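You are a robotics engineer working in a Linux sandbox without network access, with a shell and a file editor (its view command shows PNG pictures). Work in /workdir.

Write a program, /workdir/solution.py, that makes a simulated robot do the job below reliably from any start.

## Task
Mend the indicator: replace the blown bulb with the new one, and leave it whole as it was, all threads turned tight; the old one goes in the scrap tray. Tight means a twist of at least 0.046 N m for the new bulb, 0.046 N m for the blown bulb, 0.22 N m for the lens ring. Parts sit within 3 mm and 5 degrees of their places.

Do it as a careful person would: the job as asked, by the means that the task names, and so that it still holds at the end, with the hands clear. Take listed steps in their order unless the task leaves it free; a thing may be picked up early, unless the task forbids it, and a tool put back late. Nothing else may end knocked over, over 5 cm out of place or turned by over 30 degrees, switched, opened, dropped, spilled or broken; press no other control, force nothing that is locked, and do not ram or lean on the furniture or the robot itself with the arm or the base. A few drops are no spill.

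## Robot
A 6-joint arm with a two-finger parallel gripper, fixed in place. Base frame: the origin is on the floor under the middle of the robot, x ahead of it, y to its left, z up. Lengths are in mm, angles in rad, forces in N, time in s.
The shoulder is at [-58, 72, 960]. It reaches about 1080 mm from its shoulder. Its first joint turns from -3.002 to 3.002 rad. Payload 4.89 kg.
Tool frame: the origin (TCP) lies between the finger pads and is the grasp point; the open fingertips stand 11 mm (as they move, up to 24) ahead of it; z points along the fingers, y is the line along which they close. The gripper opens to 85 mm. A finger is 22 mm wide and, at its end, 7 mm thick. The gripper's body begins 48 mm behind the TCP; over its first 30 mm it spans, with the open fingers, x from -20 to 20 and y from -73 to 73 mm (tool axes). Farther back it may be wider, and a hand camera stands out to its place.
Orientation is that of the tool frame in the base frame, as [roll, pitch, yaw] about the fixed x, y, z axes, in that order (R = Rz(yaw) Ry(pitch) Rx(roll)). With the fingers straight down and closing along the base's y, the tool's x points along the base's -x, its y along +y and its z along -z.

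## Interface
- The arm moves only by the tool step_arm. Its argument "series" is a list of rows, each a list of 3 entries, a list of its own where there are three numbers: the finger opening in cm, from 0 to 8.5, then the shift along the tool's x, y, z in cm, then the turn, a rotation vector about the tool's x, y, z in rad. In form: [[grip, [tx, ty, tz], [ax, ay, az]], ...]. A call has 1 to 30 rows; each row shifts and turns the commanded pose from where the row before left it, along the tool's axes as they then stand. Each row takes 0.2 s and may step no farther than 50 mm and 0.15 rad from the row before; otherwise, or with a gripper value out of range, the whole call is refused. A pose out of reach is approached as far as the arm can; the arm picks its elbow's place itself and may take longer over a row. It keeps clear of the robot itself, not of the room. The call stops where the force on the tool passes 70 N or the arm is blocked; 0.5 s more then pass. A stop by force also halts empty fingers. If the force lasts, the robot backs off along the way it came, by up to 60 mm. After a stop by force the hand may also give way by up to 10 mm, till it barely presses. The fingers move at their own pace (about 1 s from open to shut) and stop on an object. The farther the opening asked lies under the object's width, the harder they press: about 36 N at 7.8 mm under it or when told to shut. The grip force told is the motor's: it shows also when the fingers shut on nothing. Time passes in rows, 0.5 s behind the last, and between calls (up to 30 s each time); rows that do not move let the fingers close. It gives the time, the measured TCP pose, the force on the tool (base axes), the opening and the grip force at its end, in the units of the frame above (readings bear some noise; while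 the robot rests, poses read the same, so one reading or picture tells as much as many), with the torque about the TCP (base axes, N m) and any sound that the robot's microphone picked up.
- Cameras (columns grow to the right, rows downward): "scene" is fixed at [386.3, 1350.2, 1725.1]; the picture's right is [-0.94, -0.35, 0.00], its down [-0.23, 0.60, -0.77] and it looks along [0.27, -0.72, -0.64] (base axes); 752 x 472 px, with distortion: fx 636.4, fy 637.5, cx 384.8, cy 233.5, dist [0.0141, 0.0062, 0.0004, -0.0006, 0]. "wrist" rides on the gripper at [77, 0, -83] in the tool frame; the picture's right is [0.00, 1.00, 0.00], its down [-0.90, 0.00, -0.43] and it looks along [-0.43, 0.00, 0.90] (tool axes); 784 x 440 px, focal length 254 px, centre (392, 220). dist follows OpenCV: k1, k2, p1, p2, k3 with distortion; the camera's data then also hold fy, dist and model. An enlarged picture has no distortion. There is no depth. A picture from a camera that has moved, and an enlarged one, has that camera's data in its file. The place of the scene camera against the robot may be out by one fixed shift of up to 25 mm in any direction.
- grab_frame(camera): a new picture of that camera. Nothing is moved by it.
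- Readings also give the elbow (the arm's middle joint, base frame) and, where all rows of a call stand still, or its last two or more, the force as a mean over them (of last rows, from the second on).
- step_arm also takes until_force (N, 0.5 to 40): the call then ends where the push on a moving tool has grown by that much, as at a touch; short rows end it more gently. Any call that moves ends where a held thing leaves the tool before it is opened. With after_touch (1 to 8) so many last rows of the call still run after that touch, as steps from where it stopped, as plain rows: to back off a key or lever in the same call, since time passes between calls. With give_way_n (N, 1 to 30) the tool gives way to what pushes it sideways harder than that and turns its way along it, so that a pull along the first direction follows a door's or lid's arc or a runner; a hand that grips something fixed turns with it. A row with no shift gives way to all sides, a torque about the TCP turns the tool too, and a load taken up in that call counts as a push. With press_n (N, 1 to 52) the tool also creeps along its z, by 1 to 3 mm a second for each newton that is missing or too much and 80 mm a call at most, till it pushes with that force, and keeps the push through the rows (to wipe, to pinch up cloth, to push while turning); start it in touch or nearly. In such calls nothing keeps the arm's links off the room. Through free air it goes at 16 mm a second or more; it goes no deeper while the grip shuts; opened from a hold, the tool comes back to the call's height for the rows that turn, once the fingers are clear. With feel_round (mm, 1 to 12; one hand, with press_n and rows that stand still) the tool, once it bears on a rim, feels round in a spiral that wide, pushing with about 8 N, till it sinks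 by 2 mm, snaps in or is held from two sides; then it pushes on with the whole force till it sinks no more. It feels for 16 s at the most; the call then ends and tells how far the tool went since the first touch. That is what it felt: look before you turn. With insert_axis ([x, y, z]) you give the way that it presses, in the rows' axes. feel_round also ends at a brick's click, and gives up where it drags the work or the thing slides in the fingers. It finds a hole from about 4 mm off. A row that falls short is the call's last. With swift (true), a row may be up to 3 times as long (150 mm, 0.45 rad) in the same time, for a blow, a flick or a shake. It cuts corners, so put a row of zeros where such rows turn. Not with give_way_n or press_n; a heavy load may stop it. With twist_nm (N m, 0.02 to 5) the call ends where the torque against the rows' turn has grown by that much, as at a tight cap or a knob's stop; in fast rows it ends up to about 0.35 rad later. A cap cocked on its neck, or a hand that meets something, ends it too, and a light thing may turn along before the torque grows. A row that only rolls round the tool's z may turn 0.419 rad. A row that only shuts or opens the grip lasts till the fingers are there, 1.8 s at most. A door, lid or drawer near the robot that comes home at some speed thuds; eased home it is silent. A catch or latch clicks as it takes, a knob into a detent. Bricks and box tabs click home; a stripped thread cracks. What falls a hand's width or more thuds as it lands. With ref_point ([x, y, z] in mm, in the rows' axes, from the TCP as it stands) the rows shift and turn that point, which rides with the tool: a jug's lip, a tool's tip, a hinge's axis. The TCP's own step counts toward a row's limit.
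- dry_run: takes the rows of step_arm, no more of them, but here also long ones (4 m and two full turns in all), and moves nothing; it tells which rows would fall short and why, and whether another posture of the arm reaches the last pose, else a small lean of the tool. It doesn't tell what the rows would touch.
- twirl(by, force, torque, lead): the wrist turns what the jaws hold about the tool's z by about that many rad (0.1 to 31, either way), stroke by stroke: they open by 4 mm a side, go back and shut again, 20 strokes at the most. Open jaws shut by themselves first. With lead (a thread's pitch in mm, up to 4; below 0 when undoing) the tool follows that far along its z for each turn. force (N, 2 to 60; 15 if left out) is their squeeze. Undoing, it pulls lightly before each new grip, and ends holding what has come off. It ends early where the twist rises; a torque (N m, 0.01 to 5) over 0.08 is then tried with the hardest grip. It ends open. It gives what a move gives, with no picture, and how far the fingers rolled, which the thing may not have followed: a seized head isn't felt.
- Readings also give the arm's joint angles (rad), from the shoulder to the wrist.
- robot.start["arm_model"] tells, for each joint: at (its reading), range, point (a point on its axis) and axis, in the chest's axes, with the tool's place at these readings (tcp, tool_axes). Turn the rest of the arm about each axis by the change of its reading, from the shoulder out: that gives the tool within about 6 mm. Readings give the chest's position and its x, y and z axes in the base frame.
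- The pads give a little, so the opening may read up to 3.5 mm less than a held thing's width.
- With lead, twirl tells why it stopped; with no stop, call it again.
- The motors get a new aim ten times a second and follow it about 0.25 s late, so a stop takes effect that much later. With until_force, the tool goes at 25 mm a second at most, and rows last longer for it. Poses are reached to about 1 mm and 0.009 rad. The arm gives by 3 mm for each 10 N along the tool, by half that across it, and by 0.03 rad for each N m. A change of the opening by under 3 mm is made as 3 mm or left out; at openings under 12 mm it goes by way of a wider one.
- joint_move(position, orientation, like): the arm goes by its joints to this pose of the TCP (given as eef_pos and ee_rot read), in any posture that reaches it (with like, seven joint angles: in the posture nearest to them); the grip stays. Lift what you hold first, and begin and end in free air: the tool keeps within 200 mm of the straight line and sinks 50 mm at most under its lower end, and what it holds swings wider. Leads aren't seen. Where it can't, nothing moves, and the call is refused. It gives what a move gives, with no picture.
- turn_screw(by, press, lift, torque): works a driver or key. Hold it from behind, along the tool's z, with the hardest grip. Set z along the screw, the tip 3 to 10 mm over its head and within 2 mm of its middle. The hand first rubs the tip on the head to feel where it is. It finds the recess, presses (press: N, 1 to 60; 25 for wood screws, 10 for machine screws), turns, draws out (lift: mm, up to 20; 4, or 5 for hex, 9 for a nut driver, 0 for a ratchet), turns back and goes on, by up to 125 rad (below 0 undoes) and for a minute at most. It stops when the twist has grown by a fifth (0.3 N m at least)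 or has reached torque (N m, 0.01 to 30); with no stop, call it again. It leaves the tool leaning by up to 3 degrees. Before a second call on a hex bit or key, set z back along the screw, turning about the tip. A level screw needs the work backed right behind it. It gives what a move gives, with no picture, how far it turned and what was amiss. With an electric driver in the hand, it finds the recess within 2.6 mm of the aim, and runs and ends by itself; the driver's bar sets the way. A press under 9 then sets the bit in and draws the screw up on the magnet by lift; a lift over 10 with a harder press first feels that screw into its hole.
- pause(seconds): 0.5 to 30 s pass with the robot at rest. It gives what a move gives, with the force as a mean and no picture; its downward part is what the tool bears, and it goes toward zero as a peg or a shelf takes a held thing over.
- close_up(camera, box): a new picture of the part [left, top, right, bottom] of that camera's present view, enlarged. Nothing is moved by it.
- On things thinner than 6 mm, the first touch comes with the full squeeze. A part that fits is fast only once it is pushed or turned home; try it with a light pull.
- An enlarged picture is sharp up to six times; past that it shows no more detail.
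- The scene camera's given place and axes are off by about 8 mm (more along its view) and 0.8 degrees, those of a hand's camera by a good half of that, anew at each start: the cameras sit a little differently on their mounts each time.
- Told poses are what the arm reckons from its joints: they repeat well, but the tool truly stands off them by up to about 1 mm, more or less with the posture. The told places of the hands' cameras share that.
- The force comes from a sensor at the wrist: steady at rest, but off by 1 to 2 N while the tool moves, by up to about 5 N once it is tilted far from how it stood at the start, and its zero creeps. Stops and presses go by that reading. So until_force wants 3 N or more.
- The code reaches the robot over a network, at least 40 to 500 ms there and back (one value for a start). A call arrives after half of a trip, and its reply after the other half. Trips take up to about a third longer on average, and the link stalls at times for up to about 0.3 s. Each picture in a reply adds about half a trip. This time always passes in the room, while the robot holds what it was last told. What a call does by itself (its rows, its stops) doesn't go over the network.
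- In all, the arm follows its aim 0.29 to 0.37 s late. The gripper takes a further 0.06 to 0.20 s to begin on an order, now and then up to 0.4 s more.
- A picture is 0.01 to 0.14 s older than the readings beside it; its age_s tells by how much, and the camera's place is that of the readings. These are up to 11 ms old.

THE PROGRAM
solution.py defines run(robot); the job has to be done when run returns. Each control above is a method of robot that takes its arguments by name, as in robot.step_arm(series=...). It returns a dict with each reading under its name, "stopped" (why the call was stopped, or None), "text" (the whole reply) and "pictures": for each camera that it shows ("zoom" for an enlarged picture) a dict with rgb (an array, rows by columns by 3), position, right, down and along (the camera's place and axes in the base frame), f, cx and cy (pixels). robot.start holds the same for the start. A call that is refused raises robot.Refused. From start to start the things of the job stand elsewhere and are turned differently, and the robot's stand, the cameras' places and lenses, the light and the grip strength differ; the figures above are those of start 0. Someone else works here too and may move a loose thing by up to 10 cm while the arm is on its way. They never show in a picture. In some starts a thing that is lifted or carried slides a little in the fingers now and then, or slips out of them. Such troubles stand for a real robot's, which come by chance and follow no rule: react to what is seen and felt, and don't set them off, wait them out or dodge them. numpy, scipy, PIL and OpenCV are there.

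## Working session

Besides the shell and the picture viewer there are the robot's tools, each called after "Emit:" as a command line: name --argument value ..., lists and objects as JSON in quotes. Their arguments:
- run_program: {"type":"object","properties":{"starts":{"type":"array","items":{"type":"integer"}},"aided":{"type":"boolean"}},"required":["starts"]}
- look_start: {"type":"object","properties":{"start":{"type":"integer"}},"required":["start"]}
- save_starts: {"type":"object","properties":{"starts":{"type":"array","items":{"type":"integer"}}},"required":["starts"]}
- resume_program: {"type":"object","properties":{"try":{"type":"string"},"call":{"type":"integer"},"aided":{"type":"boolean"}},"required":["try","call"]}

Start 0 reads:
t: 0.0
eef_pos: [194.8, 477.2, 1082.3]
ee_rot: [-3.14, 0.0, 3.141]
ft_force: [0.2, 0.0, 0.1]
torque: [0.0, 0.04, 0.0]
width: 85.2
gripper_force: 0.0
joint angles: [1.023, -0.023, 0.0, 1.749, 1.724, 1.571, 1.023]
elbow: [48.9, -4.1, 1384.9]
chest position: [-0.2, 0.1, 959.9]
chest axes: [[1.0, -0.0002, 0.0], [0.0002, 1.0, 0.0], [0.0, 0.0, 1.0]]
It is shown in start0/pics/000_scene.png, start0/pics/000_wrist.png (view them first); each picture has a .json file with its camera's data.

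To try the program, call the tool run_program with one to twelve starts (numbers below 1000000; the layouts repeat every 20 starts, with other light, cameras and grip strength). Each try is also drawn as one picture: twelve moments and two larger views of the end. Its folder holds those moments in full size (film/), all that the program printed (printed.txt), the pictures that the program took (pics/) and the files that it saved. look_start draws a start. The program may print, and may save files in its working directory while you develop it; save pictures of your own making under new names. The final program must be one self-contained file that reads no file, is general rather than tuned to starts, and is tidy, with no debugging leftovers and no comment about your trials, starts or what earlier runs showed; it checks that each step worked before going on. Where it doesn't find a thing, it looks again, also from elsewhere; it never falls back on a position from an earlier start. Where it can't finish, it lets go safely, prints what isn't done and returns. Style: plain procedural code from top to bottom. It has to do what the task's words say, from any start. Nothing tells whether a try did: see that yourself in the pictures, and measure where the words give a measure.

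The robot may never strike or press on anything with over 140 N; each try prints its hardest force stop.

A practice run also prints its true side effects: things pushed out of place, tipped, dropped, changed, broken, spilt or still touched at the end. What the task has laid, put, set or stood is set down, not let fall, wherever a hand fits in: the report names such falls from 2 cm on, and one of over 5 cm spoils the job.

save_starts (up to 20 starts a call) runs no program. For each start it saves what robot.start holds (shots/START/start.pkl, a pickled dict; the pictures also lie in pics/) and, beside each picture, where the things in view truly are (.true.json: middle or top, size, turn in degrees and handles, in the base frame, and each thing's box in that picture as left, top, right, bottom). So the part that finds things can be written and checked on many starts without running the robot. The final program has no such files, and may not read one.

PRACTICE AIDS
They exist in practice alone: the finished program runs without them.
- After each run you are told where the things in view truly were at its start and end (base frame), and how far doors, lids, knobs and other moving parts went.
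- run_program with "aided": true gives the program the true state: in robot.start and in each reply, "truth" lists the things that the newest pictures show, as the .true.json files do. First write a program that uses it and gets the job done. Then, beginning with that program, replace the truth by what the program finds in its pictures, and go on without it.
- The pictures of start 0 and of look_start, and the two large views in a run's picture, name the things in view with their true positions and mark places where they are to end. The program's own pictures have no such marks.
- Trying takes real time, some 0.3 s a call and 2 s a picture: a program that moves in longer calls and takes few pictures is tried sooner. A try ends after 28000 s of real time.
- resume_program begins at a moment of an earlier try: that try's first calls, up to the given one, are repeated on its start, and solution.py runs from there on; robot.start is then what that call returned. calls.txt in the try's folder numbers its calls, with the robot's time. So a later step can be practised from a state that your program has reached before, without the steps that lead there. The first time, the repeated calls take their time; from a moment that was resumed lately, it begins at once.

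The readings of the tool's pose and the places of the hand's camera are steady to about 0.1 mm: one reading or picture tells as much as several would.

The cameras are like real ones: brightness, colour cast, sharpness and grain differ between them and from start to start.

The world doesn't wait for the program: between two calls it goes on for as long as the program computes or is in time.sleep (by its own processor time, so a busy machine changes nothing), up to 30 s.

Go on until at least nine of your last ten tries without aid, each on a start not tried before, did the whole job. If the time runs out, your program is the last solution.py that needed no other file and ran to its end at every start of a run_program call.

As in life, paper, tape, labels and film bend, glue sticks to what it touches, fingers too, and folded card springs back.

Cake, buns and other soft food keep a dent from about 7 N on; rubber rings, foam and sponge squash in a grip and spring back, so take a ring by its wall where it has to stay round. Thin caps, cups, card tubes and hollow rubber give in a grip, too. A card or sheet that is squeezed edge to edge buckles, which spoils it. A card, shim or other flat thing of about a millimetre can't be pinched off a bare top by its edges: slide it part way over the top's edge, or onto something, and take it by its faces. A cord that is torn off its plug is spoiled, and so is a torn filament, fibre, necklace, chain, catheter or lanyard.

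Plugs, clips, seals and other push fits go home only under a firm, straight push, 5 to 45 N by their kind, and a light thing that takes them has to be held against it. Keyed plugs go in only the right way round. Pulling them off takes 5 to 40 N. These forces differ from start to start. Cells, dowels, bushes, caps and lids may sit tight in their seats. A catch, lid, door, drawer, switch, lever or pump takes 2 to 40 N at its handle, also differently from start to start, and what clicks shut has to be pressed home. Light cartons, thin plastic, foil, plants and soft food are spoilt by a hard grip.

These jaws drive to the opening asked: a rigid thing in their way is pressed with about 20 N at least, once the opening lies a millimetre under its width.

```bash
cd /workdir; ls -laR . | head -50; cat start0/pics/*.json; nproc; free -g; python3 -c "import cv2, scipy, numpy; print(cv2.__version__, scipy.__version__, numpy.__version__)"
```

```text
.:
total 16
drwxr-xr-x  4 agent agent 4096 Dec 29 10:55 .
drwxr-xr-x 22 root  root  4096 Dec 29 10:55 ..
drwxr-xr-x  2 agent agent 4096 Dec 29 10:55 pics
drwxr-xr-x  3 agent agent 4096 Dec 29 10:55 start0

./pics:
total 8
drwxr-xr-x 2 agent agent 4096 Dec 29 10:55 .
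drwxr-xr-x 4 agent agent 4096 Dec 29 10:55 ..

./start0:
total 12
drwxr-xr-x 3 agent agent 4096 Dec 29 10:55 .
drwxr-xr-x 4 agent agent 4096 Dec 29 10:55 ..
drwxr-xr-x 2 agent agent 4096 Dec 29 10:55 pics

./start0/pics:
total 904
drwxr-xr-x 2 agent agent   4096 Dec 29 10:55 .
drwxr-xr-x 3 agent agent   4096 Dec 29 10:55 ..
-rw-r--r-- 1 agent agent    275 Jan  1  1970 000_scene.json
-rw-r--r-- 1 agent agent 451086 Jan  1  1970 000_scene.png
-rw-r--r-- 1 agent agent    194 Jan  1  1970 000_wrist.json
-rw-r--r-- 1 agent agent 453230 Jan  1  1970 000_wrist.png
{"position": [386.3, 1350.2, 1725.1], "right": [-0.9351, -0.3544, 0.0], "down": [-0.228, 0.6017, -0.7655], "along": [0.2713, -0.7158, -0.6435], "f": 636.4, "cx": 384.8, "cy": 233.5, "fy": 637.5, "dist": [0.0141, 0.0062, 0.0004, -0.0006, 0], "model": "radial", "age_s": 0.072}{"position": [116.9, 477.4, 1165.1], "right": [0.0001, 1.0, -0.0005], "down": [0.9029, 0.0001, 0.4299], "along": [0.4299, -0.0004, -0.9029], "f": 254.5, "cx": 392.0, "cy": 220.0, "age_s": 0.017}2
               total        used        free      shared  buff/cache   available
Mem:               3           0           3           0           0           3
Swap:              0           0           0
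4.12.0 1.16.1 2.3.5
```

View /workdir/start0/pics/000_scene.png

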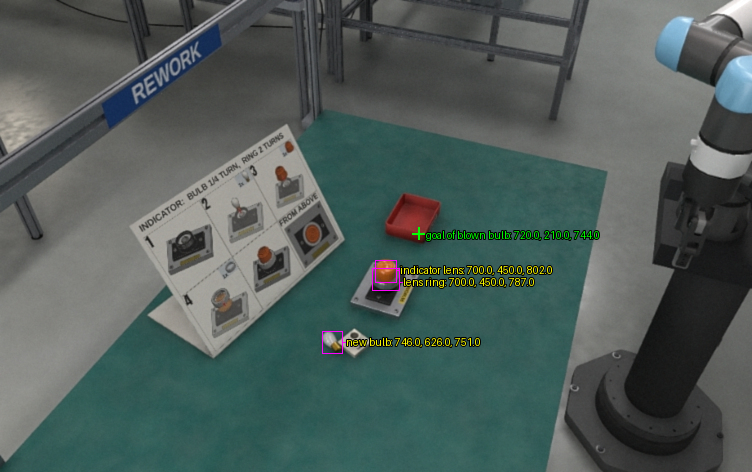

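View /workdir/start0/pics/000_wrist.png

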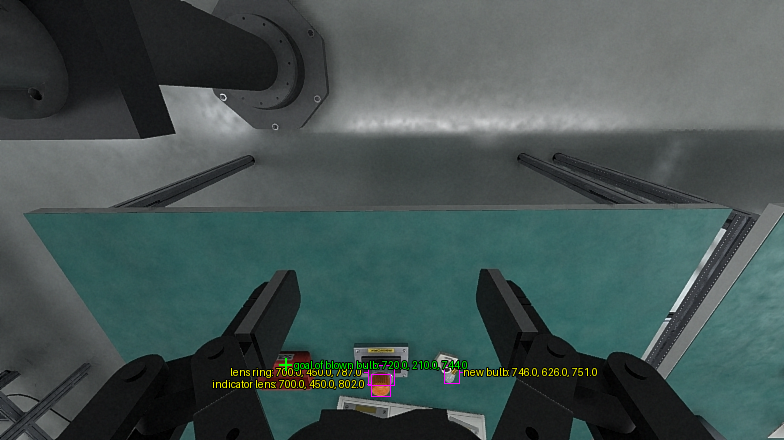

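Emit:
save_starts --starts '[0,1,2,3,4,5,6,7,8,9,10,11,12,13,14,15,16,17,18,19]'

```text
shots/0: start.pkl, pics/000_scene.true.json, pics/000_wrist.true.json
shots/1: start.pkl, pics/000_scene.true.json, pics/000_wrist.true.json
shots/2: start.pkl, pics/000_scene.true.json, pics/000_wrist.true.json
shots/3: start.pkl, pics/000_scene.true.json, pics/000_wrist.true.json
shots/4: start.pkl, pics/000_scene.true.json, pics/000_wrist.true.json
shots/5: start.pkl, pics/000_scene.true.json, pics/000_wrist.true.json
shots/6: start.pkl, pics/000_scene.true.json, pics/000_wrist.true.json
shots/7: start.pkl, pics/000_scene.true.json, pics/000_wrist.true.json
shots/8: start.pkl, pics/000_scene.true.json, pics/000_wrist.true.json
shots/9: start.pkl, pics/000_scene.true.json, pics/000_wrist.true.json
shots/10: start.pkl, pics/000_scene.true.json, pics/000_wrist.true.json
shots/11: start.pkl, pics/000_scene.true.json, pics/000_wrist.true.json
shots/12: start.pkl, pics/000_scene.true.json, pics/000_wrist.true.json
shots/13: start.pkl, pics/000_scene.true.json, pics/000_wrist.true.json
shots/14: start.pkl, pics/000_scene.true.json, pics/000_wrist.true.json
shots/15: start.pkl, pics/000_scene.true.json, pics/000_wrist.true.json
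shots/16: start.pkl, pics/000_scene.true.json, pics/000_wrist.true.json
shots/17: start.pkl, pics/000_scene.true.json, pics/000_wrist.true.json
shots/18: start.pkl, pics/000_scene.true.json, pics/000_wrist.true.json
shots/19: start.pkl, pics/000_scene.true.json, pics/000_wrist.true.json
```

```bash
cd /workdir; cat > solution.py <<'EOF'
import numpy as np
def run(robot):
    s = robot.start
    for k, v in s.items():
        if k != 'pictures':
            print(k, ':', v)
    print({k: {a: (b if a != 'rgb' else b.shape) for a, b in v.items()} for k, v in s['pictures'].items()})
    print([m for m in dir(robot) if not m.startswith('_')])
    r = robot.close_up(camera='scene', box=[120, 115, 360, 365])
    print(r['text'])
    r = robot.close_up(camera='scene', box=[130, 170, 250, 290])
    r = robot.close_up(camera='scene', box=[220, 120, 340, 240])
    r = robot.close_up(camera='scene', box=[170, 240, 290, 360])
    r = robot.close_up(camera='scene', box=[240, 180, 350, 290])
    r = robot.close_up(camera='scene', box=[310, 245, 430, 365])
    print({k: {a: (b if a != 'rgb' else b.shape) for a, b in v.items()} for k, v in r['pictures'].items()})
EOF
```

```text
(no output)
```

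Emit:
run_program --starts '[0]' --aided true

```text
start 0: the program ran to its end; ended at 3 s after 6 calls; force stops 0; side effects: none; picture: runs/002_start0/film.png
truly, at the start (base frame, mm): indicator lens middle [700.0, 450.0, 802.0], turned -90.0 degrees; new bulb middle [746.0, 626.0, 751.0], turned 100.0 degrees; lens ring middle [700.0, 450.0, 787.0], turned -90.0 degrees; scrap tray top [720.0, 210.0, 744.0], turned -90.0 degrees
truly, at the end (base frame, mm): indicator lens middle [700.0, 450.0, 802.0], turned -90.0 degrees; new bulb middle [746.0, 626.0, 751.0], turned 100.0 degrees; lens ring middle [700.0, 450.0, 787.0], turned -90.0 degrees; scrap tray top [720.0, 210.0, 744.0], turned -90.0 degrees
.1]
torque : [0.0, 0.04, 0.0]
width : 85.2
gripper_force : 0.0
joint angles : [1.023, -0.023, 0.0, 1.749, 1.724, 1.571, 1.023]
elbow : [48.9, -4.1, 1384.9]
chest position : [-0.2, 0.1, 959.9]
chest axes : [[1.0, -0.0002, 0.0], [0.0002, 1.0, 0.0], [0.0, 0.0, 1.0]]
truth : [{'name': 'indicator lens', 'centre': [700.0, 450.0, 802.0], 'size': [50.0, 50.0, 41.0], 'yaw': -90.0, 'tilt': 0, 'foot_top_z': [782.0, 823.0]}, {'name': 'new bulb', 'centre': [746.0, 626.0, 751.0], 'size': [25.0, 25.0, 48.0], 'yaw': 100.0, 'tilt': 81, 'foot_top_z': [732.0, 769.0]}, {'name': 'lens ring', 'centre': [700.0, 450.0, 787.0], 'size': [60.0, 60.0, 16.0], 'yaw': -90.0, 'tilt': 0, 'foot_top_z': [779.0, 795.0]}, {'name': 'scrap tray', 'top': [720.0, 210.0, 744.0], 'size': [120.0, 90.0], 'yaw': -90.0}]
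arm_model : {'at': [1.02206, -0.02217, 0.0, 1.74795, 1.72473, 1.57097, 1.02259], 'range': [[-2.96706, 2.96706], [-1.65806, 1.95477], [0.0, 0.0], [0.03491, 2.86234], [-1.15192, 4.76475], [-2.96706, 2.96706], [-3.05433, 3.05433]], 'point': [[60.0, 0.0, 0.0], [-57.7, 72.0, 0.0], [-57.7, 72.0, 0.0], [49.1, -4.4, 424.9], [251.1, 326.1, 364.3], [142.8, 392.3, 364.3], [194.9, 477.5, 264.2]], 'axis': [[0.0, 0.0, 1.0], [-0.8532, 0.5216, 0.0], [0.0, 0.0, 0.0], [-0.8532, 0.5216, 0.0], [0.8532, -0.5216, 0.0], [-0.5216, -0.8532, 0.0012], [-0.0005, -0.0011, -1.0]], 'slides': [False, False, False, False, False, False, False], 'tcp': [194.8, 477.4, 122.2], 'tool_axes': [[-1.0, 0.0006, 0.0005], [0.0006, 1.0, -0.0011], [-0.0005, -0.0011, -1.0]]}
{'scene': {'position': array([ 386.3, 1350.2, 1725.1]), 'right': array([-0.9351, -0.3544,  0.    ]), 'down': array([-0.228 ,  0.6017, -0.7655]), 'along': array([ 0.2713, -0.7158, -0.6435]), 'f': 636.4, 'cx': 384.8, 'cy': 233.5, 'fy': 637.5, 'dist': array([ 0.0141,  0.0062,  0.0004, -0.0006,  0.    ]), 'model': 'radial', 'age_s': 0.072, 'rgb': (472, 752, 3)}, 'wrist': {'position': array([ 116.9,  477.4, 1165.1]), 'right': array([ 1.e-04,  1.e+00, -5.e-04]), 'down': array([9.029e-01, 1.000e-04, 4.299e-01]), 'along': array([ 4.299e-01, -4.000e-04, -9.029e-01]), 'f': 254.5, 'cx': 392.0, 'cy': 220.0, 'age_s': 0.017, 'rgb': (440, 784, 3)}}
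['Refused', 'start']
1.89 times; it has an f, cx and cy of its own
{'zoom': {'position': array([ 386.3, 1350.2, 1725.1]), 'right': array([-0.9351, -0.3544,  0.    ]), 'down': array([-0.228 ,  0.6017, -0.7655]), 'along': array([ 0.2713, -0.7158, -0.6435]), 'f': 2506.9, 'cx': 434.2, 'cy': -45.3, 'age_s': 0.078, 'rgb': (472, 752, 3)}}
```

```bash
cd /workdir; ls -R runs/002_start0; cat runs/002_start0/calls.txt; head -20 runs/002_start0/printed.txt; for i in $(seq 0 19); do echo $i; cat shots/$i/pics/000_scene.true.json; echo; done
```

```text
runs/002_start0:
calls.txt
film
film.png
pics
printed.txt
solution.py

runs/002_start0/film:
00_0s.png
01_0s.png
02_0s.png
03_0s.png
04_0s.png
05_0s.png
06_3s.png
07_3s.png
08_3s.png
09_3s.png
10_3s.png
11_3s.png

runs/002_start0/pics:
000_scene.json
000_scene.png
000_wrist.json
000_wrist.png
001_zoom.json
001_zoom.png
002_zoom.json
002_zoom.png
003_zoom.json
003_zoom.png
004_zoom.json
004_zoom.png
005_zoom.json
005_zoom.png
006_zoom.json
006_zoom.png
1 0.2 s close_up
2 0.6 s close_up
3 1.0 s close_up
4 1.4 s close_up
5 1.9 s close_up
6 2.3 s close_up
stopped : None
text : t: 0.0
eef_pos: [194.8, 477.2, 1082.3]
ee_rot: [-3.14, 0.0, 3.141]
ft_force: [0.2, 0.0, 0.1]
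torque: [0.0, 0.04, 0.0]
width: 85.2
gripper_force: 0.0
joint angles: [1.023, -0.023, 0.0, 1.749, 1.724, 1.571, 1.023]
elbow: [48.9, -4.1, 1384.9]
chest position: [-0.2, 0.1, 959.9]
chest axes: [[1.0, -0.0002, 0.0], [0.0002, 1.0, 0.0], [0.0, 0.0, 1.0]]
t : 0.0
eef_pos : [194.8, 477.2, 1082.3]
ee_rot : [-3.14, 0.0, 3.141]
ft_force : [0.2, 0.0, 0.1]
torque : [0.0, 0.04, 0.0]
width : 85.2
gripper_force : 0.0
joint angles : [1.023, -0.023, 0.0, 1.749, 1.724, 1.571, 1.023]
0
{"time_s": 0.0, "things": [{"name": "indicator lens", "centre": [700.0, 450.0, 802.0], "size": [50.0, 50.0, 41.0], "yaw": -90.0, "tilt": 0, "foot_top_z": [782.0, 823.0], "box": [375, 260, 396, 282]}, {"name": "new bulb", "centre": [746.0, 626.0, 751.0], "size": [25.0, 25.0, 48.0], "yaw": 100.0, "tilt": 81, "foot_top_z": [732.0, 769.0], "box": [322, 331, 342, 353]}, {"name": "lens ring", "centre": [700.0, 450.0, 787.0], "size": [60.0, 60.0, 16.0], "yaw": -90.0, "tilt": 0, "foot_top_z": [779.0, 795.0], "box": [372, 268, 399, 290]}, {"name": "scrap tray", "top": [720.0, 210.0, 744.0], "size": [120.0, 90.0], "yaw": -90.0}]}
1
{"time_s": 0.0, "things": [{"name": "indicator lens", "centre": [650.0, 400.0, 802.0], "size": [50.0, 50.0, 41.0], "yaw": -90.0, "tilt": 0, "foot_top_z": [782.0, 823.0], "box": [386, 261, 418, 294]}, {"name": "new bulb", "centre": [619.0, 494.0, 751.0], "size": [25.0, 25.0, 48.0], "yaw": -126.0, "tilt": 81, "foot_top_z": [732.0, 769.0], "box": [332, 270, 361, 295]}, {"name": "lens ring", "centre": [650.0, 400.0, 787.0], "size": [60.0, 60.0, 16.0], "yaw": -90.0, "tilt": 0, "foot_top_z": [779.0, 795.0], "box": [381, 276, 423, 307]}, {"name": "scrap tray", "top": [670.0, 160.0, 744.0], "size": [120.0, 90.0], "yaw": -90.0}]}
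2
{"time_s": 0.0, "things": [{"name": "indicator lens", "centre": [750.0, 350.0, 802.0], "size": [50.0, 50.0, 41.0], "yaw": -90.0, "tilt": 0, "foot_top_z": [782.0, 823.0], "box": [381, 229, 401, 251]}, {"name": "new bulb", "centre": [644.0, 376.0, 750.0], "size": [25.0, 25.0, 48.0], "yaw": 25.0, "tilt": 82, "foot_top_z": [730.0, 771.0], "box": [333, 254, 351, 273]}, {"name": "lens ring", "centre": [750.0, 350.0, 787.0], "size": [60.0, 60.0, 16.0], "yaw": -90.0, "tilt": 0, "foot_top_z": [779.0, 795.0], "box": [377, 236, 404, 258]}, {"name": "scrap tray", "top": [770.0, 110.0, 744.0], "size": [120.0, 90.0], "yaw": -90.0}]}
3
{"time_s": 0.0, "things": [{"name": "indicator lens", "centre": [700.0, 300.0, 802.0], "size": [50.0, 50.0, 41.0], "yaw": -90.0, "tilt": 0, "foot_top_z": [782.0, 823.0], "box": [297, 340, 334, 379]}, {"name": "new bulb", "centre": [801.0, 410.0, 751.0], "size": [25.0, 25.0, 48.0], "yaw": -152.0, "tilt": 81, "foot_top_z": [732.0, 769.0], "box": [176, 387, 201, 424]}, {"name": "lens ring", "centre": [700.0, 300.0, 787.0], "size": [60.0, 60.0, 16.0], "yaw": -90.0, "tilt": 0, "foot_top_z": [779.0, 795.0], "box": [290, 355, 342, 394]}, {"name": "scrap tray", "top": [720.0, 60.0, 744.0], "size": [120.0, 90.0], "yaw": -90.0}, {"name": "scrap tray", "centre": [720.0, 60.0, 757.0], "size": [130.0, 100.0, 35.0], "yaw": -90.0, "tilt": 0, "foot_top_z": [740.0, 775.0], "box": [371, 261, 474, 340]}]}
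4
{"time_s": 0.0, "things": [{"name": "indicator lens", "centre": [700.0, 450.0, 802.0], "size": [50.0, 50.0, 41.0], "yaw": -90.0, "tilt": 0, "foot_top_z": [782.0, 823.0], "box": [255, 254, 290, 289]}, {"name": "new bulb", "centre": [603.0, 571.0, 751.0], "size": [25.0, 25.0, 48.0], "yaw": 175.0, "tilt": 81, "foot_top_z": [732.0, 769.0], "box": [213, 372, 243, 412]}, {"name": "lens ring", "centre": [700.0, 450.0, 787.0], "size": [60.0, 60.0, 16.0], "yaw": -90.0, "tilt": 0, "foot_top_z": [779.0, 795.0], "box": [251, 266, 298, 302]}, {"name": "scrap tray", "top": [720.0, 210.0, 744.0], "size": [120.0, 90.0], "yaw": -90.0}, {"name": "scrap tray", "centre": [720.0, 210.0, 757.0], "size": [130.0, 100.0, 35.0], "yaw": -90.0, "tilt": 0, "foot_top_z": [740.0, 775.0], "box": [355, 189, 457, 265]}]}
5
{"time_s": 0.0, "things": [{"name": "indicator lens", "centre": [250.0, 750.0, 802.0], "size": [50.0, 50.0, 41.0], "yaw": 0.0, "tilt": 0, "foot_top_z": [782.0, 823.0], "box": [380, 256, 412, 287]}, {"name": "new bulb", "centre": [-16.0, 812.0, 751.0], "size": [25.0, 25.0, 48.0], "yaw": -6.0, "tilt": 81, "foot_top_z": [732.0, 769.0], "box": [316, 208, 334, 229]}, {"name": "lens ring", "centre": [250.0, 750.0, 787.0], "size": [60.0, 60.0, 16.0], "yaw": 0.0, "tilt": 0, "foot_top_z": [779.0, 795.0], "box": [375, 270, 417, 299]}, {"name": "scrap tray", "top": [490.0, 770.0, 744.0], "size": [120.0, 90.0], "yaw": 0.0}, {"name": "spare holder", "centre": [60.0, 760.0, 754.0], "size": [48.0, 48.0, 29.0], "yaw": 0.0, "tilt": 0, "foot_top_z": [740.0, 769.0], "box": [306, 234, 346, 262]}]}
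6
{"time_s": 0.0, "things": [{"name": "indicator lens", "centre": [750.0, 450.0, 802.0], "size": [50.0, 50.0, 41.0], "yaw": -90.0, "tilt": 0, "foot_top_z": [782.0, 823.0], "box": [355, 273, 386, 308]}, {"name": "new bulb", "centre": [836.0, 653.0, 751.0], "size": [25.0, 25.0, 48.0], "yaw": 4.0, "tilt": 81, "foot_top_z": [732.0, 769.0], "box": [218, 354, 237, 388]}, {"name": "lens ring", "centre": [750.0, 450.0, 787.0], "size": [60.0, 60.0, 16.0], "yaw": -90.0, "tilt": 0, "foot_top_z": [779.0, 795.0], "box": [350, 281, 391, 318]}, {"name": "scrap tray", "top": [770.0, 210.0, 744.0], "size": [120.0, 90.0], "yaw": -90.0}]}
7
{"time_s": 0.0, "things": [{"name": "indicator lens", "centre": [650.0, 500.0, 802.0], "size": [50.0, 50.0, 41.0], "yaw": -90.0, "tilt": 0, "foot_top_z": [782.0, 823.0], "box": [258, 312, 294, 348]}, {"name": "new bulb", "centre": [557.0, 482.0, 751.0], "size": [25.0, 25.0, 48.0], "yaw": -66.0, "tilt": 81, "foot_top_z": [732.0, 769.0], "box": [311, 386, 351, 407]}, {"name": "lens ring", "centre": [650.0, 500.0, 787.0], "size": [60.0, 60.0, 16.0], "yaw": -90.0, "tilt": 0, "foot_top_z": [779.0, 795.0], "box": [253, 324, 301, 362]}, {"name": "scrap tray", "top": [670.0, 260.0, 744.0], "size": [120.0, 90.0], "yaw": -90.0}, {"name": "scrap tray", "centre": [670.0, 260.0, 757.0], "size": [130.0, 100.0, 35.0], "yaw": -90.0, "tilt": 0, "foot_top_z": [740.0, 775.0], "box": [357, 242, 461, 320]}]}
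8
{"time_s": 0.0, "things": [{"name": "indicator lens", "centre": [650.0, 300.0, 802.0], "size": [50.0, 50.0, 41.0], "yaw": -90.0, "tilt": 0, "foot_top_z": [782.0, 823.0], "box": [296, 279, 332, 316]}, {"name": "new bulb", "centre": [568.0, 402.0, 751.0], "size": [25.0, 25.0, 48.0], "yaw": 14.0, "tilt": 81, "foot_top_z": [732.0, 769.0], "box": [275, 390, 298, 428]}, {"name": "lens ring", "centre": [650.0, 300.0, 787.0], "size": [60.0, 60.0, 16.0], "yaw": -90.0, "tilt": 0, "foot_top_z": [779.0, 795.0], "box": [291, 292, 338, 329]}, {"name": "scrap tray", "top": [670.0, 60.0, 744.0], "size": [120.0, 90.0], "yaw": -90.0}, {"name": "scrap tray", "centre": [670.0, 60.0, 757.0], "size": [130.0, 100.0, 35.0], "yaw": -90.0, "tilt": 0, "foot_top_z": [740.0, 775.0], "box": [385, 205, 487, 284]}]}
9
{"time_s": 0.0, "things": [{"name": "indicator lens", "centre": [600.0, 350.0, 802.0], "size": [50.0, 50.0, 41.0], "yaw": -90.0, "tilt": 0, "foot_top_z": [782.0, 823.0], "box": [410, 229, 441, 263]}, {"name": "new bulb", "centre": [501.0, 419.0, 755.0], "size": [25.0, 25.0, 48.0], "yaw": -114.0, "tilt": 102, "foot_top_z": [737.0, 773.0], "box": [337, 238, 354, 269]}, {"name": "lens ring", "centre": [600.0, 350.0, 787.0], "size": [60.0, 60.0, 16.0], "yaw": -90.0, "tilt": 0, "foot_top_z": [779.0, 795.0], "box": [404, 238, 446, 273]}, {"name": "scrap tray", "top": [620.0, 110.0, 744.0], "size": [120.0, 90.0], "yaw": -90.0}, {"name": "spare holder", "centre": [501.0, 454.0, 754.0], "size": [48.0, 48.0, 29.0], "yaw": -90.0, "tilt": 0, "foot_top_z": [740.0, 769.0], "box": [318, 223, 357, 258]}]}
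10
{"time_s": 0.0, "things": [{"name": "indicator lens", "centre": [750.0, 300.0, 802.0], "size": [50.0, 50.0, 41.0], "yaw": -90.0, "tilt": 0, "foot_top_z": [782.0, 823.0], "box": [408, 236, 438, 268]}, {"name": "new bulb", "centre": [683.0, 422.0, 751.0], "size": [25.0, 25.0, 48.0], "yaw": 173.0, "tilt": 81, "foot_top_z": [732.0, 769.0], "box": [328, 238, 356, 254]}, {"name": "lens ring", "centre": [750.0, 300.0, 787.0], "size": [60.0, 60.0, 16.0], "yaw": -90.0, "tilt": 0, "foot_top_z": [779.0, 795.0], "box": [403, 247, 442, 278]}, {"name": "scrap tray", "top": [770.0, 60.0, 744.0], "size": [120.0, 90.0], "yaw": -90.0}, {"name": "spare holder", "centre": [760.0, 490.0, 754.0], "size": [48.0, 48.0, 29.0], "yaw": -90.0, "tilt": 0, "foot_top_z": [740.0, 769.0], "box": [339, 189, 377, 220]}]}
11
{"time_s": 0.0, "things": [{"name": "indicator lens", "centre": [700.0, 400.0, 802.0], "size": [50.0, 50.0, 41.0], "yaw": -90.0, "tilt": 0, "foot_top_z": [782.0, 823.0], "box": [315, 254, 338, 277]}, {"name": "new bulb", "centre": [627.0, 587.0, 751.0], "size": [25.0, 25.0, 48.0], "yaw": 131.0, "tilt": 81, "foot_top_z": [732.0, 769.0], "box": [277, 348, 303, 371]}, {"name": "lens ring", "centre": [700.0, 400.0, 787.0], "size": [60.0, 60.0, 16.0], "yaw": -90.0, "tilt": 0, "foot_top_z": [779.0, 795.0], "box": [311, 264, 342, 287]}, {"name": "scrap tray", "top": [720.0, 160.0, 744.0], "size": [120.0, 90.0], "yaw": -90.0}, {"name": "scrap tray", "centre": [720.0, 160.0, 757.0], "size": [130.0, 100.0, 35.0], "yaw": -90.0, "tilt": 0, "foot_top_z": [740.0, 775.0], "box": [355, 205, 424, 256]}]}
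12
{"time_s": 0.0, "things": [{"name": "indicator lens", "centre": [650.0, 350.0, 802.0], "size": [50.0, 50.0, 41.0], "yaw": -90.0, "tilt": 0, "foot_top_z": [782.0, 823.0], "box": [294, 229, 320, 256]}, {"name": "new bulb", "centre": [579.0, 402.0, 756.0], "size": [25.0, 25.0, 48.0], "yaw": -153.0, "tilt": 108, "foot_top_z": [736.0, 775.0], "box": [334, 274, 360, 291]}, {"name": "lens ring", "centre": [650.0, 350.0, 787.0], "size": [60.0, 60.0, 16.0], "yaw": -90.0, "tilt": 0, "foot_top_z": [779.0, 795.0], "box": [290, 237, 325, 265]}, {"name": "scrap tray", "top": [670.0, 110.0, 744.0], "size": [120.0, 90.0], "yaw": -90.0}]}
13
{"time_s": 0.0, "things": [{"name": "indicator lens", "centre": [700.0, 350.0, 802.0], "size": [50.0, 50.0, 41.0], "yaw": -90.0, "tilt": 0, "foot_top_z": [782.0, 823.0], "box": [387, 312, 421, 347]}, {"name": "new bulb", "centre": [813.0, 430.0, 751.0], "size": [25.0, 25.0, 48.0], "yaw": 57.0, "tilt": 81, "foot_top_z": [732.0, 769.0], "box": [282, 362, 317, 383]}, {"name": "lens ring", "centre": [700.0, 350.0, 787.0], "size": [60.0, 60.0, 16.0], "yaw": -90.0, "tilt": 0, "foot_top_z": [779.0, 795.0], "box": [381, 326, 426, 360]}, {"name": "scrap tray", "top": [720.0, 110.0, 744.0], "size": [120.0, 90.0], "yaw": -90.0}, {"name": "scrap tray", "centre": [720.0, 110.0, 757.0], "size": [130.0, 100.0, 35.0], "yaw": -90.0, "tilt": 0, "foot_top_z": [740.0, 775.0], "box": [413, 231, 498, 300]}]}
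14
{"time_s": 0.0, "things": [{"name": "indicator lens", "centre": [650.0, 450.0, 802.0], "size": [50.0, 50.0, 41.0], "yaw": -90.0, "tilt": 0, "foot_top_z": [782.0, 823.0], "box": [321, 272, 344, 295]}, {"name": "new bulb", "centre": [588.0, 560.0, 751.0], "size": [25.0, 25.0, 48.0], "yaw": 89.0, "tilt": 81, "foot_top_z": [732.0, 769.0], "box": [301, 344, 325, 358]}, {"name": "lens ring", "centre": [650.0, 450.0, 787.0], "size": [60.0, 60.0, 16.0], "yaw": -90.0, "tilt": 0, "foot_top_z": [779.0, 795.0], "box": [318, 278, 348, 304]}, {"name": "scrap tray", "top": [670.0, 210.0, 744.0], "size": [120.0, 90.0], "yaw": -90.0}, {"name": "scrap tray", "centre": [670.0, 210.0, 757.0], "size": [130.0, 100.0, 35.0], "yaw": -90.0, "tilt": 0, "foot_top_z": [740.0, 775.0], "box": [373, 201, 443, 262]}]}
15
{"time_s": 0.0, "things": [{"name": "indicator lens", "centre": [700.0, 300.0, 802.0], "size": [50.0, 50.0, 41.0], "yaw": -90.0, "tilt": 0, "foot_top_z": [782.0, 823.0], "box": [375, 227, 399, 253]}, {"name": "new bulb", "centre": [656.0, 570.0, 751.0], "size": [25.0, 25.0, 48.0], "yaw": -83.0, "tilt": 81, "foot_top_z": [732.0, 769.0], "box": [301, 374, 332, 391]}, {"name": "lens ring", "centre": [700.0, 300.0, 787.0], "size": [60.0, 60.0, 16.0], "yaw": -90.0, "tilt": 0, "foot_top_z": [779.0, 795.0], "box": [371, 237, 403, 262]}, {"name": "scrap tray", "top": [720.0, 60.0, 744.0], "size": [120.0, 90.0], "yaw": -90.0}, {"name": "scrap tray", "centre": [720.0, 60.0, 757.0], "size": [130.0, 100.0, 35.0], "yaw": -90.0, "tilt": 0, "foot_top_z": [740.0, 775.0], "box": [406, 153, 473, 213]}]}
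16
{"time_s": 0.0, "things": [{"name": "indicator lens", "centre": [700.0, 450.0, 802.0], "size": [50.0, 50.0, 41.0], "yaw": -90.0, "tilt": 0, "foot_top_z": [782.0, 823.0], "box": [329, 282, 352, 307]}, {"name": "new bulb", "centre": [807.0, 628.0, 750.0], "size": [25.0, 25.0, 48.0], "yaw": 159.0, "tilt": 82, "foot_top_z": [730.0, 771.0], "box": [221, 326, 247, 339]}, {"name": "lens ring", "centre": [700.0, 450.0, 787.0], "size": [60.0, 60.0, 16.0], "yaw": -90.0, "tilt": 0, "foot_top_z": [779.0, 795.0], "box": [325, 287, 356, 315]}, {"name": "scrap tray", "top": [720.0, 210.0, 744.0], "size": [120.0, 90.0], "yaw": -90.0}, {"name": "scrap tray", "centre": [720.0, 210.0, 757.0], "size": [130.0, 100.0, 35.0], "yaw": -90.0, "tilt": 0, "foot_top_z": [740.0, 775.0], "box": [382, 203, 456, 269]}]}
17
{"time_s": 0.0, "things": [{"name": "indicator lens", "centre": [650.0, 350.0, 802.0], "size": [50.0, 50.0, 41.0], "yaw": -90.0, "tilt": 0, "foot_top_z": [782.0, 823.0], "box": [365, 322, 395, 355]}, {"name": "new bulb", "centre": [721.0, 430.0, 751.0], "size": [25.0, 25.0, 48.0], "yaw": 139.0, "tilt": 81, "foot_top_z": [732.0, 769.0], "box": [297, 365, 324, 395]}, {"name": "lens ring", "centre": [650.0, 350.0, 787.0], "size": [60.0, 60.0, 16.0], "yaw": -90.0, "tilt": 0, "foot_top_z": [779.0, 795.0], "box": [360, 335, 401, 367]}, {"name": "scrap tray", "top": [670.0, 110.0, 744.0], "size": [120.0, 90.0], "yaw": -90.0}]}
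18
{"time_s": 0.0, "things": [{"name": "indicator lens", "centre": [800.0, 350.0, 802.0], "size": [50.0, 50.0, 41.0], "yaw": -90.0, "tilt": 0, "foot_top_z": [782.0, 823.0], "box": [375, 243, 402, 271]}, {"name": "new bulb", "centre": [803.0, 613.0, 751.0], "size": [25.0, 25.0, 48.0], "yaw": 108.0, "tilt": 81, "foot_top_z": [732.0, 769.0], "box": [300, 394, 334, 424]}, {"name": "lens ring", "centre": [800.0, 350.0, 787.0], "size": [60.0, 60.0, 16.0], "yaw": -90.0, "tilt": 0, "foot_top_z": [779.0, 795.0], "box": [370, 255, 407, 282]}, {"name": "scrap tray", "top": [820.0, 110.0, 744.0], "size": [120.0, 90.0], "yaw": -90.0}]}
19
{"time_s": 0.0, "things": [{"name": "indicator lens", "centre": [700.0, 300.0, 802.0], "size": [50.0, 50.0, 41.0], "yaw": -90.0, "tilt": 0, "foot_top_z": [782.0, 823.0], "box": [365, 278, 397, 313]}, {"name": "new bulb", "centre": [632.0, 379.0, 750.0], "size": [25.0, 25.0, 48.0], "yaw": 98.0, "tilt": 82, "foot_top_z": [730.0, 771.0], "box": [364, 372, 398, 395]}, {"name": "lens ring", "centre": [700.0, 300.0, 787.0], "size": [60.0, 60.0, 16.0], "yaw": -90.0, "tilt": 0, "foot_top_z": [779.0, 795.0], "box": [360, 287, 403, 323]}, {"name": "scrap tray", "top": [720.0, 60.0, 744.0], "size": [120.0, 90.0], "yaw": -90.0}, {"name": "scrap tray", "centre": [720.0, 60.0, 757.0], "size": [130.0, 100.0, 35.0], "yaw": -90.0, "tilt": 0, "foot_top_z": [740.0, 775.0], "box": [423, 172, 518, 256]}]}
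```

View /workdir/runs/002_start0/pics/001_zoom.png

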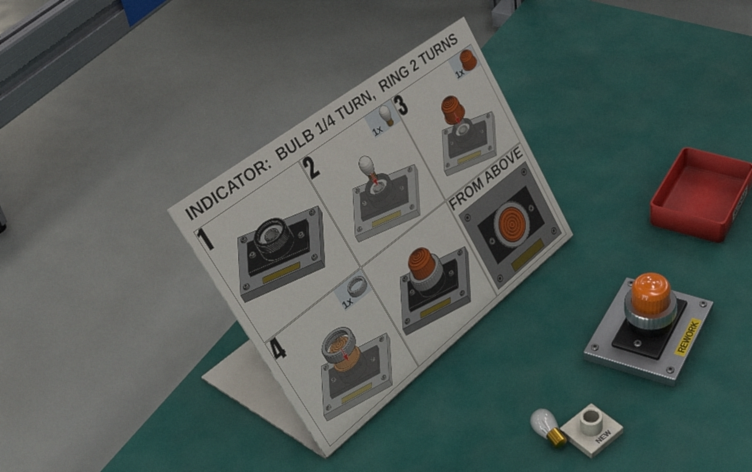

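View /workdir/runs/002_start0/pics/006_zoom.png

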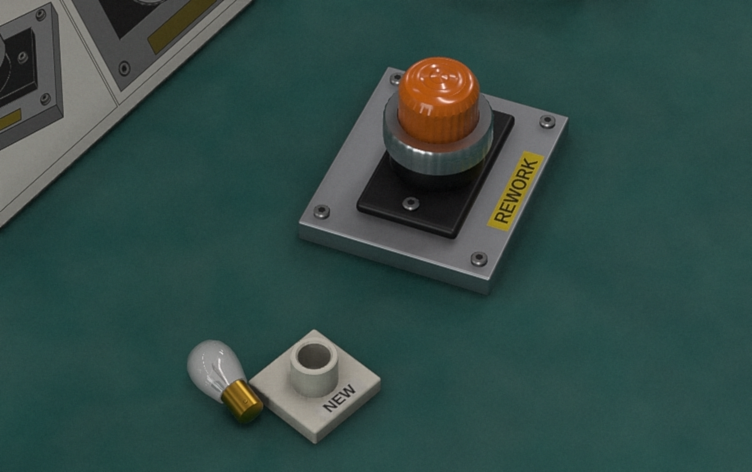

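```bash
cd /workdir; python3 -c "
import cv2, numpy as np
ims=[cv2.imread(f'runs/002_start0/pics/00{i}_zoom.png') for i in (2,3,4,5)]
cv2.imwrite('pics/a.png', np.vstack([np.hstack(ims[:2]),np.hstack(ims[2:])]))
"
```

```text
(no output)
```

View /workdir/pics/a.png

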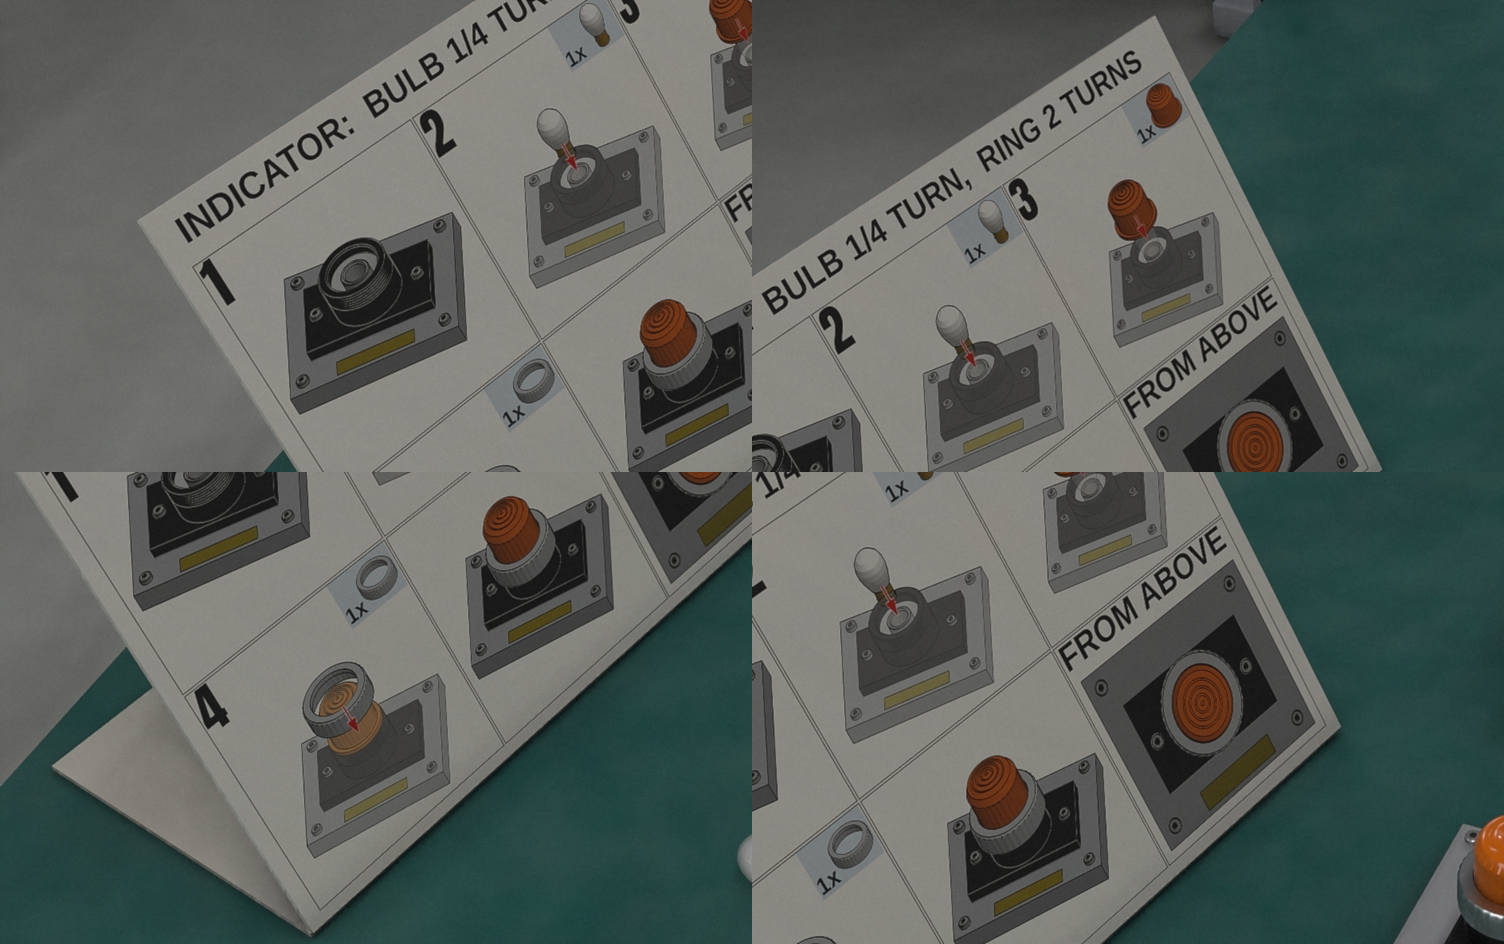

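```bash
cd /workdir; python3 -c "
import cv2, numpy as np, pickle
for k in range(0,20,6):
    ims=[cv2.imread(f'shots/{i}/pics/000_scene.png') if i<20 else np.zeros((472,752,3),np.uint8) for i in range(k,k+6)]
    print([im.shape for im in ims])
    ims=[cv2.resize(im,(752,472)) for im in ims]
    cv2.imwrite(f'pics/s{k}.png', np.vstack([np.hstack(ims[j:j+2]) for j in (0,2,4)]))
for i in range(20):
    s=pickle.load(open(f'shots/{i}/start.pkl','rb'))
    sc=s['pictures']['scene']; w=s['pictures']['wrist']
    print(i,s['eef_pos'],s['ee_rot'],s['joint angles'],s['chest position'],s['chest axes'][0],sc['position'],sc['f'],w['f'],w['rgb'].shape, sc['rgb'].shape, sc.get('model'))
"
```

```text
[(472, 752, 3), (472, 752, 3), (472, 752, 3), (472, 752, 3), (472, 752, 3), (472, 752, 3)]
[(472, 752, 3), (472, 752, 3), (472, 752, 3), (472, 752, 3), (472, 752, 3), (472, 752, 3)]
[(472, 752, 3), (472, 752, 3), (472, 752, 3), (472, 752, 3), (472, 752, 3), (472, 752, 3)]
[(472, 752, 3), (472, 752, 3), (472, 752, 3), (472, 752, 3), (472, 752, 3), (472, 752, 3)]
0 [194.8, 477.2, 1082.3] [-3.14, 0.0, 3.141] [1.023, -0.023, 0.0, 1.749, 1.724, 1.571, 1.023] [-0.2, 0.1, 959.9] [1.0, -0.0002, 0.0] [ 386.3 1350.2 1725.1] 636.4 254.5 (440, 784, 3) (472, 752, 3) radial
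1 [407.9, 391.5, 1095.1] [-3.141, 0.0, -3.141] [0.586, 0.04, 0.0, 1.651, 1.691, 1.571, 0.586] [-0.1, -0.1, 960.0] [1.0, -0.0002, 0.0] [ 207.2 -139.9 1350.4] 636.4 254.5 (440, 784, 3) (472, 752, 3) radial
2 [278.4, 494.7, 1069.1] [-3.141, 0.0, 3.142] [0.904, 0.091, 0.0, 1.665, 1.756, 1.571, 0.904] [0.1, 0.1, 960.0] [1.0, -0.0002, 0.0] [ 349.1 -407.3 1869.5] 636.4 254.5 (440, 784, 3) (472, 752, 3) radial
3 [559.5, -36.6, 1103.8] [-3.14, 0.0, -3.142] [-0.344, -0.017, 0.0, 1.688, 1.672, 1.573, -0.344] [0.0, 0.1, 960.0] [1.0, 0.0, 0.0] [ 266.3  718.8 1289.8] 636.4 254.5 (440, 784, 3) (472, 752, 3) radial
4 [537.7, 347.5, 1106.9] [3.14, 0.002, 3.14] [0.4, 0.197, 0.0, 1.445, 1.644, 1.571, 0.401] [-0.0, 0.1, 960.0] [1.0, -0.0002, 0.0] [ 109.   697.8 1362.5] 636.4 254.5 (440, 784, 3) (472, 752, 3) radial
5 [117.7, 552.1, 1076.5] [-3.141, 0.0, 3.142] [1.223, 0.122, 0.0, 1.611, 1.733, 1.571, 1.223] [0.1, 0.1, 960.0] [1.0, 0.0, 0.0] [ 789.4  276.3 1293.7] 636.4 254.5 (440, 784, 3) (472, 752, 3) radial
6 [539.4, -82.8, 1006.5] [3.141, 0.0, -3.142] [-0.45, 0.002, 0.0, 1.925, 1.925, 1.571, -0.45] [0.1, 0.0, 960.1] [1.0, 0.0, 0.0] [ 442.3  755.3 1598.9] 636.4 254.5 (440, 784, 3) (472, 752, 3) radial
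7 [581.2, 143.5, 1041.9] [-3.14, 0.0, 3.14] [0.019, 0.105, 0.0, 1.721, 1.826, 1.573, 0.021] [0.0, -0.1, 959.9] [1.0, -0.0002, 0.0] [  88.1  757.3 1337.1] 636.4 254.5 (440, 784, 3) (472, 752, 3) radial
8 [553.6, -89.4, 1076.6] [3.141, 0.0, -3.142] [-0.45, -0.007, 0.0, 1.749, 1.742, 1.571, -0.45] [0.1, -0.1, 960.2] [1.0, 0.0, 0.0] [ 141.8  605.5 1356.6] 623.9 254.5 (440, 784, 3) (472, 752, 3) radial
9 [322.6, 551.6, 1065.8] [-3.141, 0.0, -3.141] [0.906, 0.26, 0.0, 1.471, 1.731, 1.571, 0.906] [0.1, -0.2, 960.0] [1.0, -0.0002, 0.0] [ 309.5 -135.8 1530.2] 636.4 254.5 (440, 784, 3) (472, 752, 3) radial
10 [525.2, 346.6, 1070.1] [3.14, 0.002, 3.141] [0.407, 0.183, 0.0, 1.557, 1.742, 1.571, 0.408] [-0.1, 0.0, 959.9] [1.0, -0.0002, 0.0] [ 342.  -156.8 1516.1] 636.4 254.5 (440, 784, 3) (472, 752, 3) radial
11 [489.6, 124.9, 1084.7] [3.142, 0.001, 3.142] [-0.021, -0.145, 0.0, 1.854, 1.71, 1.571, -0.021] [0.1, -0.2, 960.0] [1.0, 0.0, 0.0] [  35.4 1140.8 1502.4] 636.4 254.5 (440, 784, 3) (472, 752, 3) radial
12 [160.3, 442.4, 1000.7] [3.14, 0.0, -3.14] [1.047, -0.077, 0.0, 2.016, 1.941, 1.571, 1.045] [-0.1, 0.1, 960.1] [1.0, -0.0002, 0.0] [ 521.5  936.5 1586.7] 567.8 254.5 (440, 784, 3) (472, 752, 3) radial
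13 [519.8, -25.8, 1027.2] [3.141, 0.0, 3.142] [-0.351, -0.082, 0.0, 1.948, 1.868, 1.571, -0.351] [-0.1, 0.0, 959.9] [1.0, 0.0, 0.0] [ 420.   943.9 1325.4] 636.4 254.5 (440, 784, 3) (472, 752, 3) radial
14 [520.5, -92.4, 1017.1] [-3.142, 0.0, -3.141] [-0.487, -0.051, 0.0, 1.948, 1.897, 1.571, -0.487] [0.1, 0.0, 960.1] [1.0, -0.0002, 0.0] [  44.6  909.1 1812.4] 636.4 254.5 (440, 784, 3) (472, 752, 3) radial
15 [527.5, 127.7, 1076.7] [3.142, 0.0, -3.141] [-0.014, -0.049, 0.0, 1.789, 1.74, 1.571, -0.014] [0.0, -0.1, 960.0] [1.0, 0.0, 0.0] [ 378.7  814.9 1492.3] 500.8 254.5 (440, 784, 3) (472, 752, 3) radial
16 [622.8, 46.9, 1021.2] [-3.142, 0.0, 3.142] [-0.157, 0.175, 0.0, 1.695, 1.869, 1.571, -0.157] [0.0, -0.1, 959.9] [1.0, 0.0, 0.0] [ 173.1  851.9 1796.8] 636.4 254.5 (440, 784, 3) (472, 752, 3) radial
17 [192.6, 509.7, 1005.3] [-3.141, 0.0, 3.142] [1.059, 0.098, 0.0, 1.826, 1.923, 1.571, 1.059] [-0.2, 0.0, 960.0] [1.0, -0.0002, 0.0] [ 260.7  912.5 1448.4] 636.4 254.5 (440, 784, 3) (472, 752, 3) radial
18 [402.5, 354.7, 1001.5] [-3.14, 0.0, -3.14] [0.529, 0.021, 0.0, 1.918, 1.939, 1.573, 0.525] [-0.1, 0.2, 960.0] [1.0, -0.0002, 0.0] [ 555.3  984.4 1383.2] 562.1 254.5 (440, 784, 3) (472, 752, 3) radial
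19 [451.8, 180.2, 1061.5] [-3.141, 0.0, -3.142] [0.115, -0.176, 0.0, 1.939, 1.763, 1.571, 0.115] [0.0, -0.1, 959.8] [1.0, 0.0, 0.0] [ 370.4  675.3 1527. ] 627.3 254.5 (440, 784, 3) (472, 752, 3) radial
```

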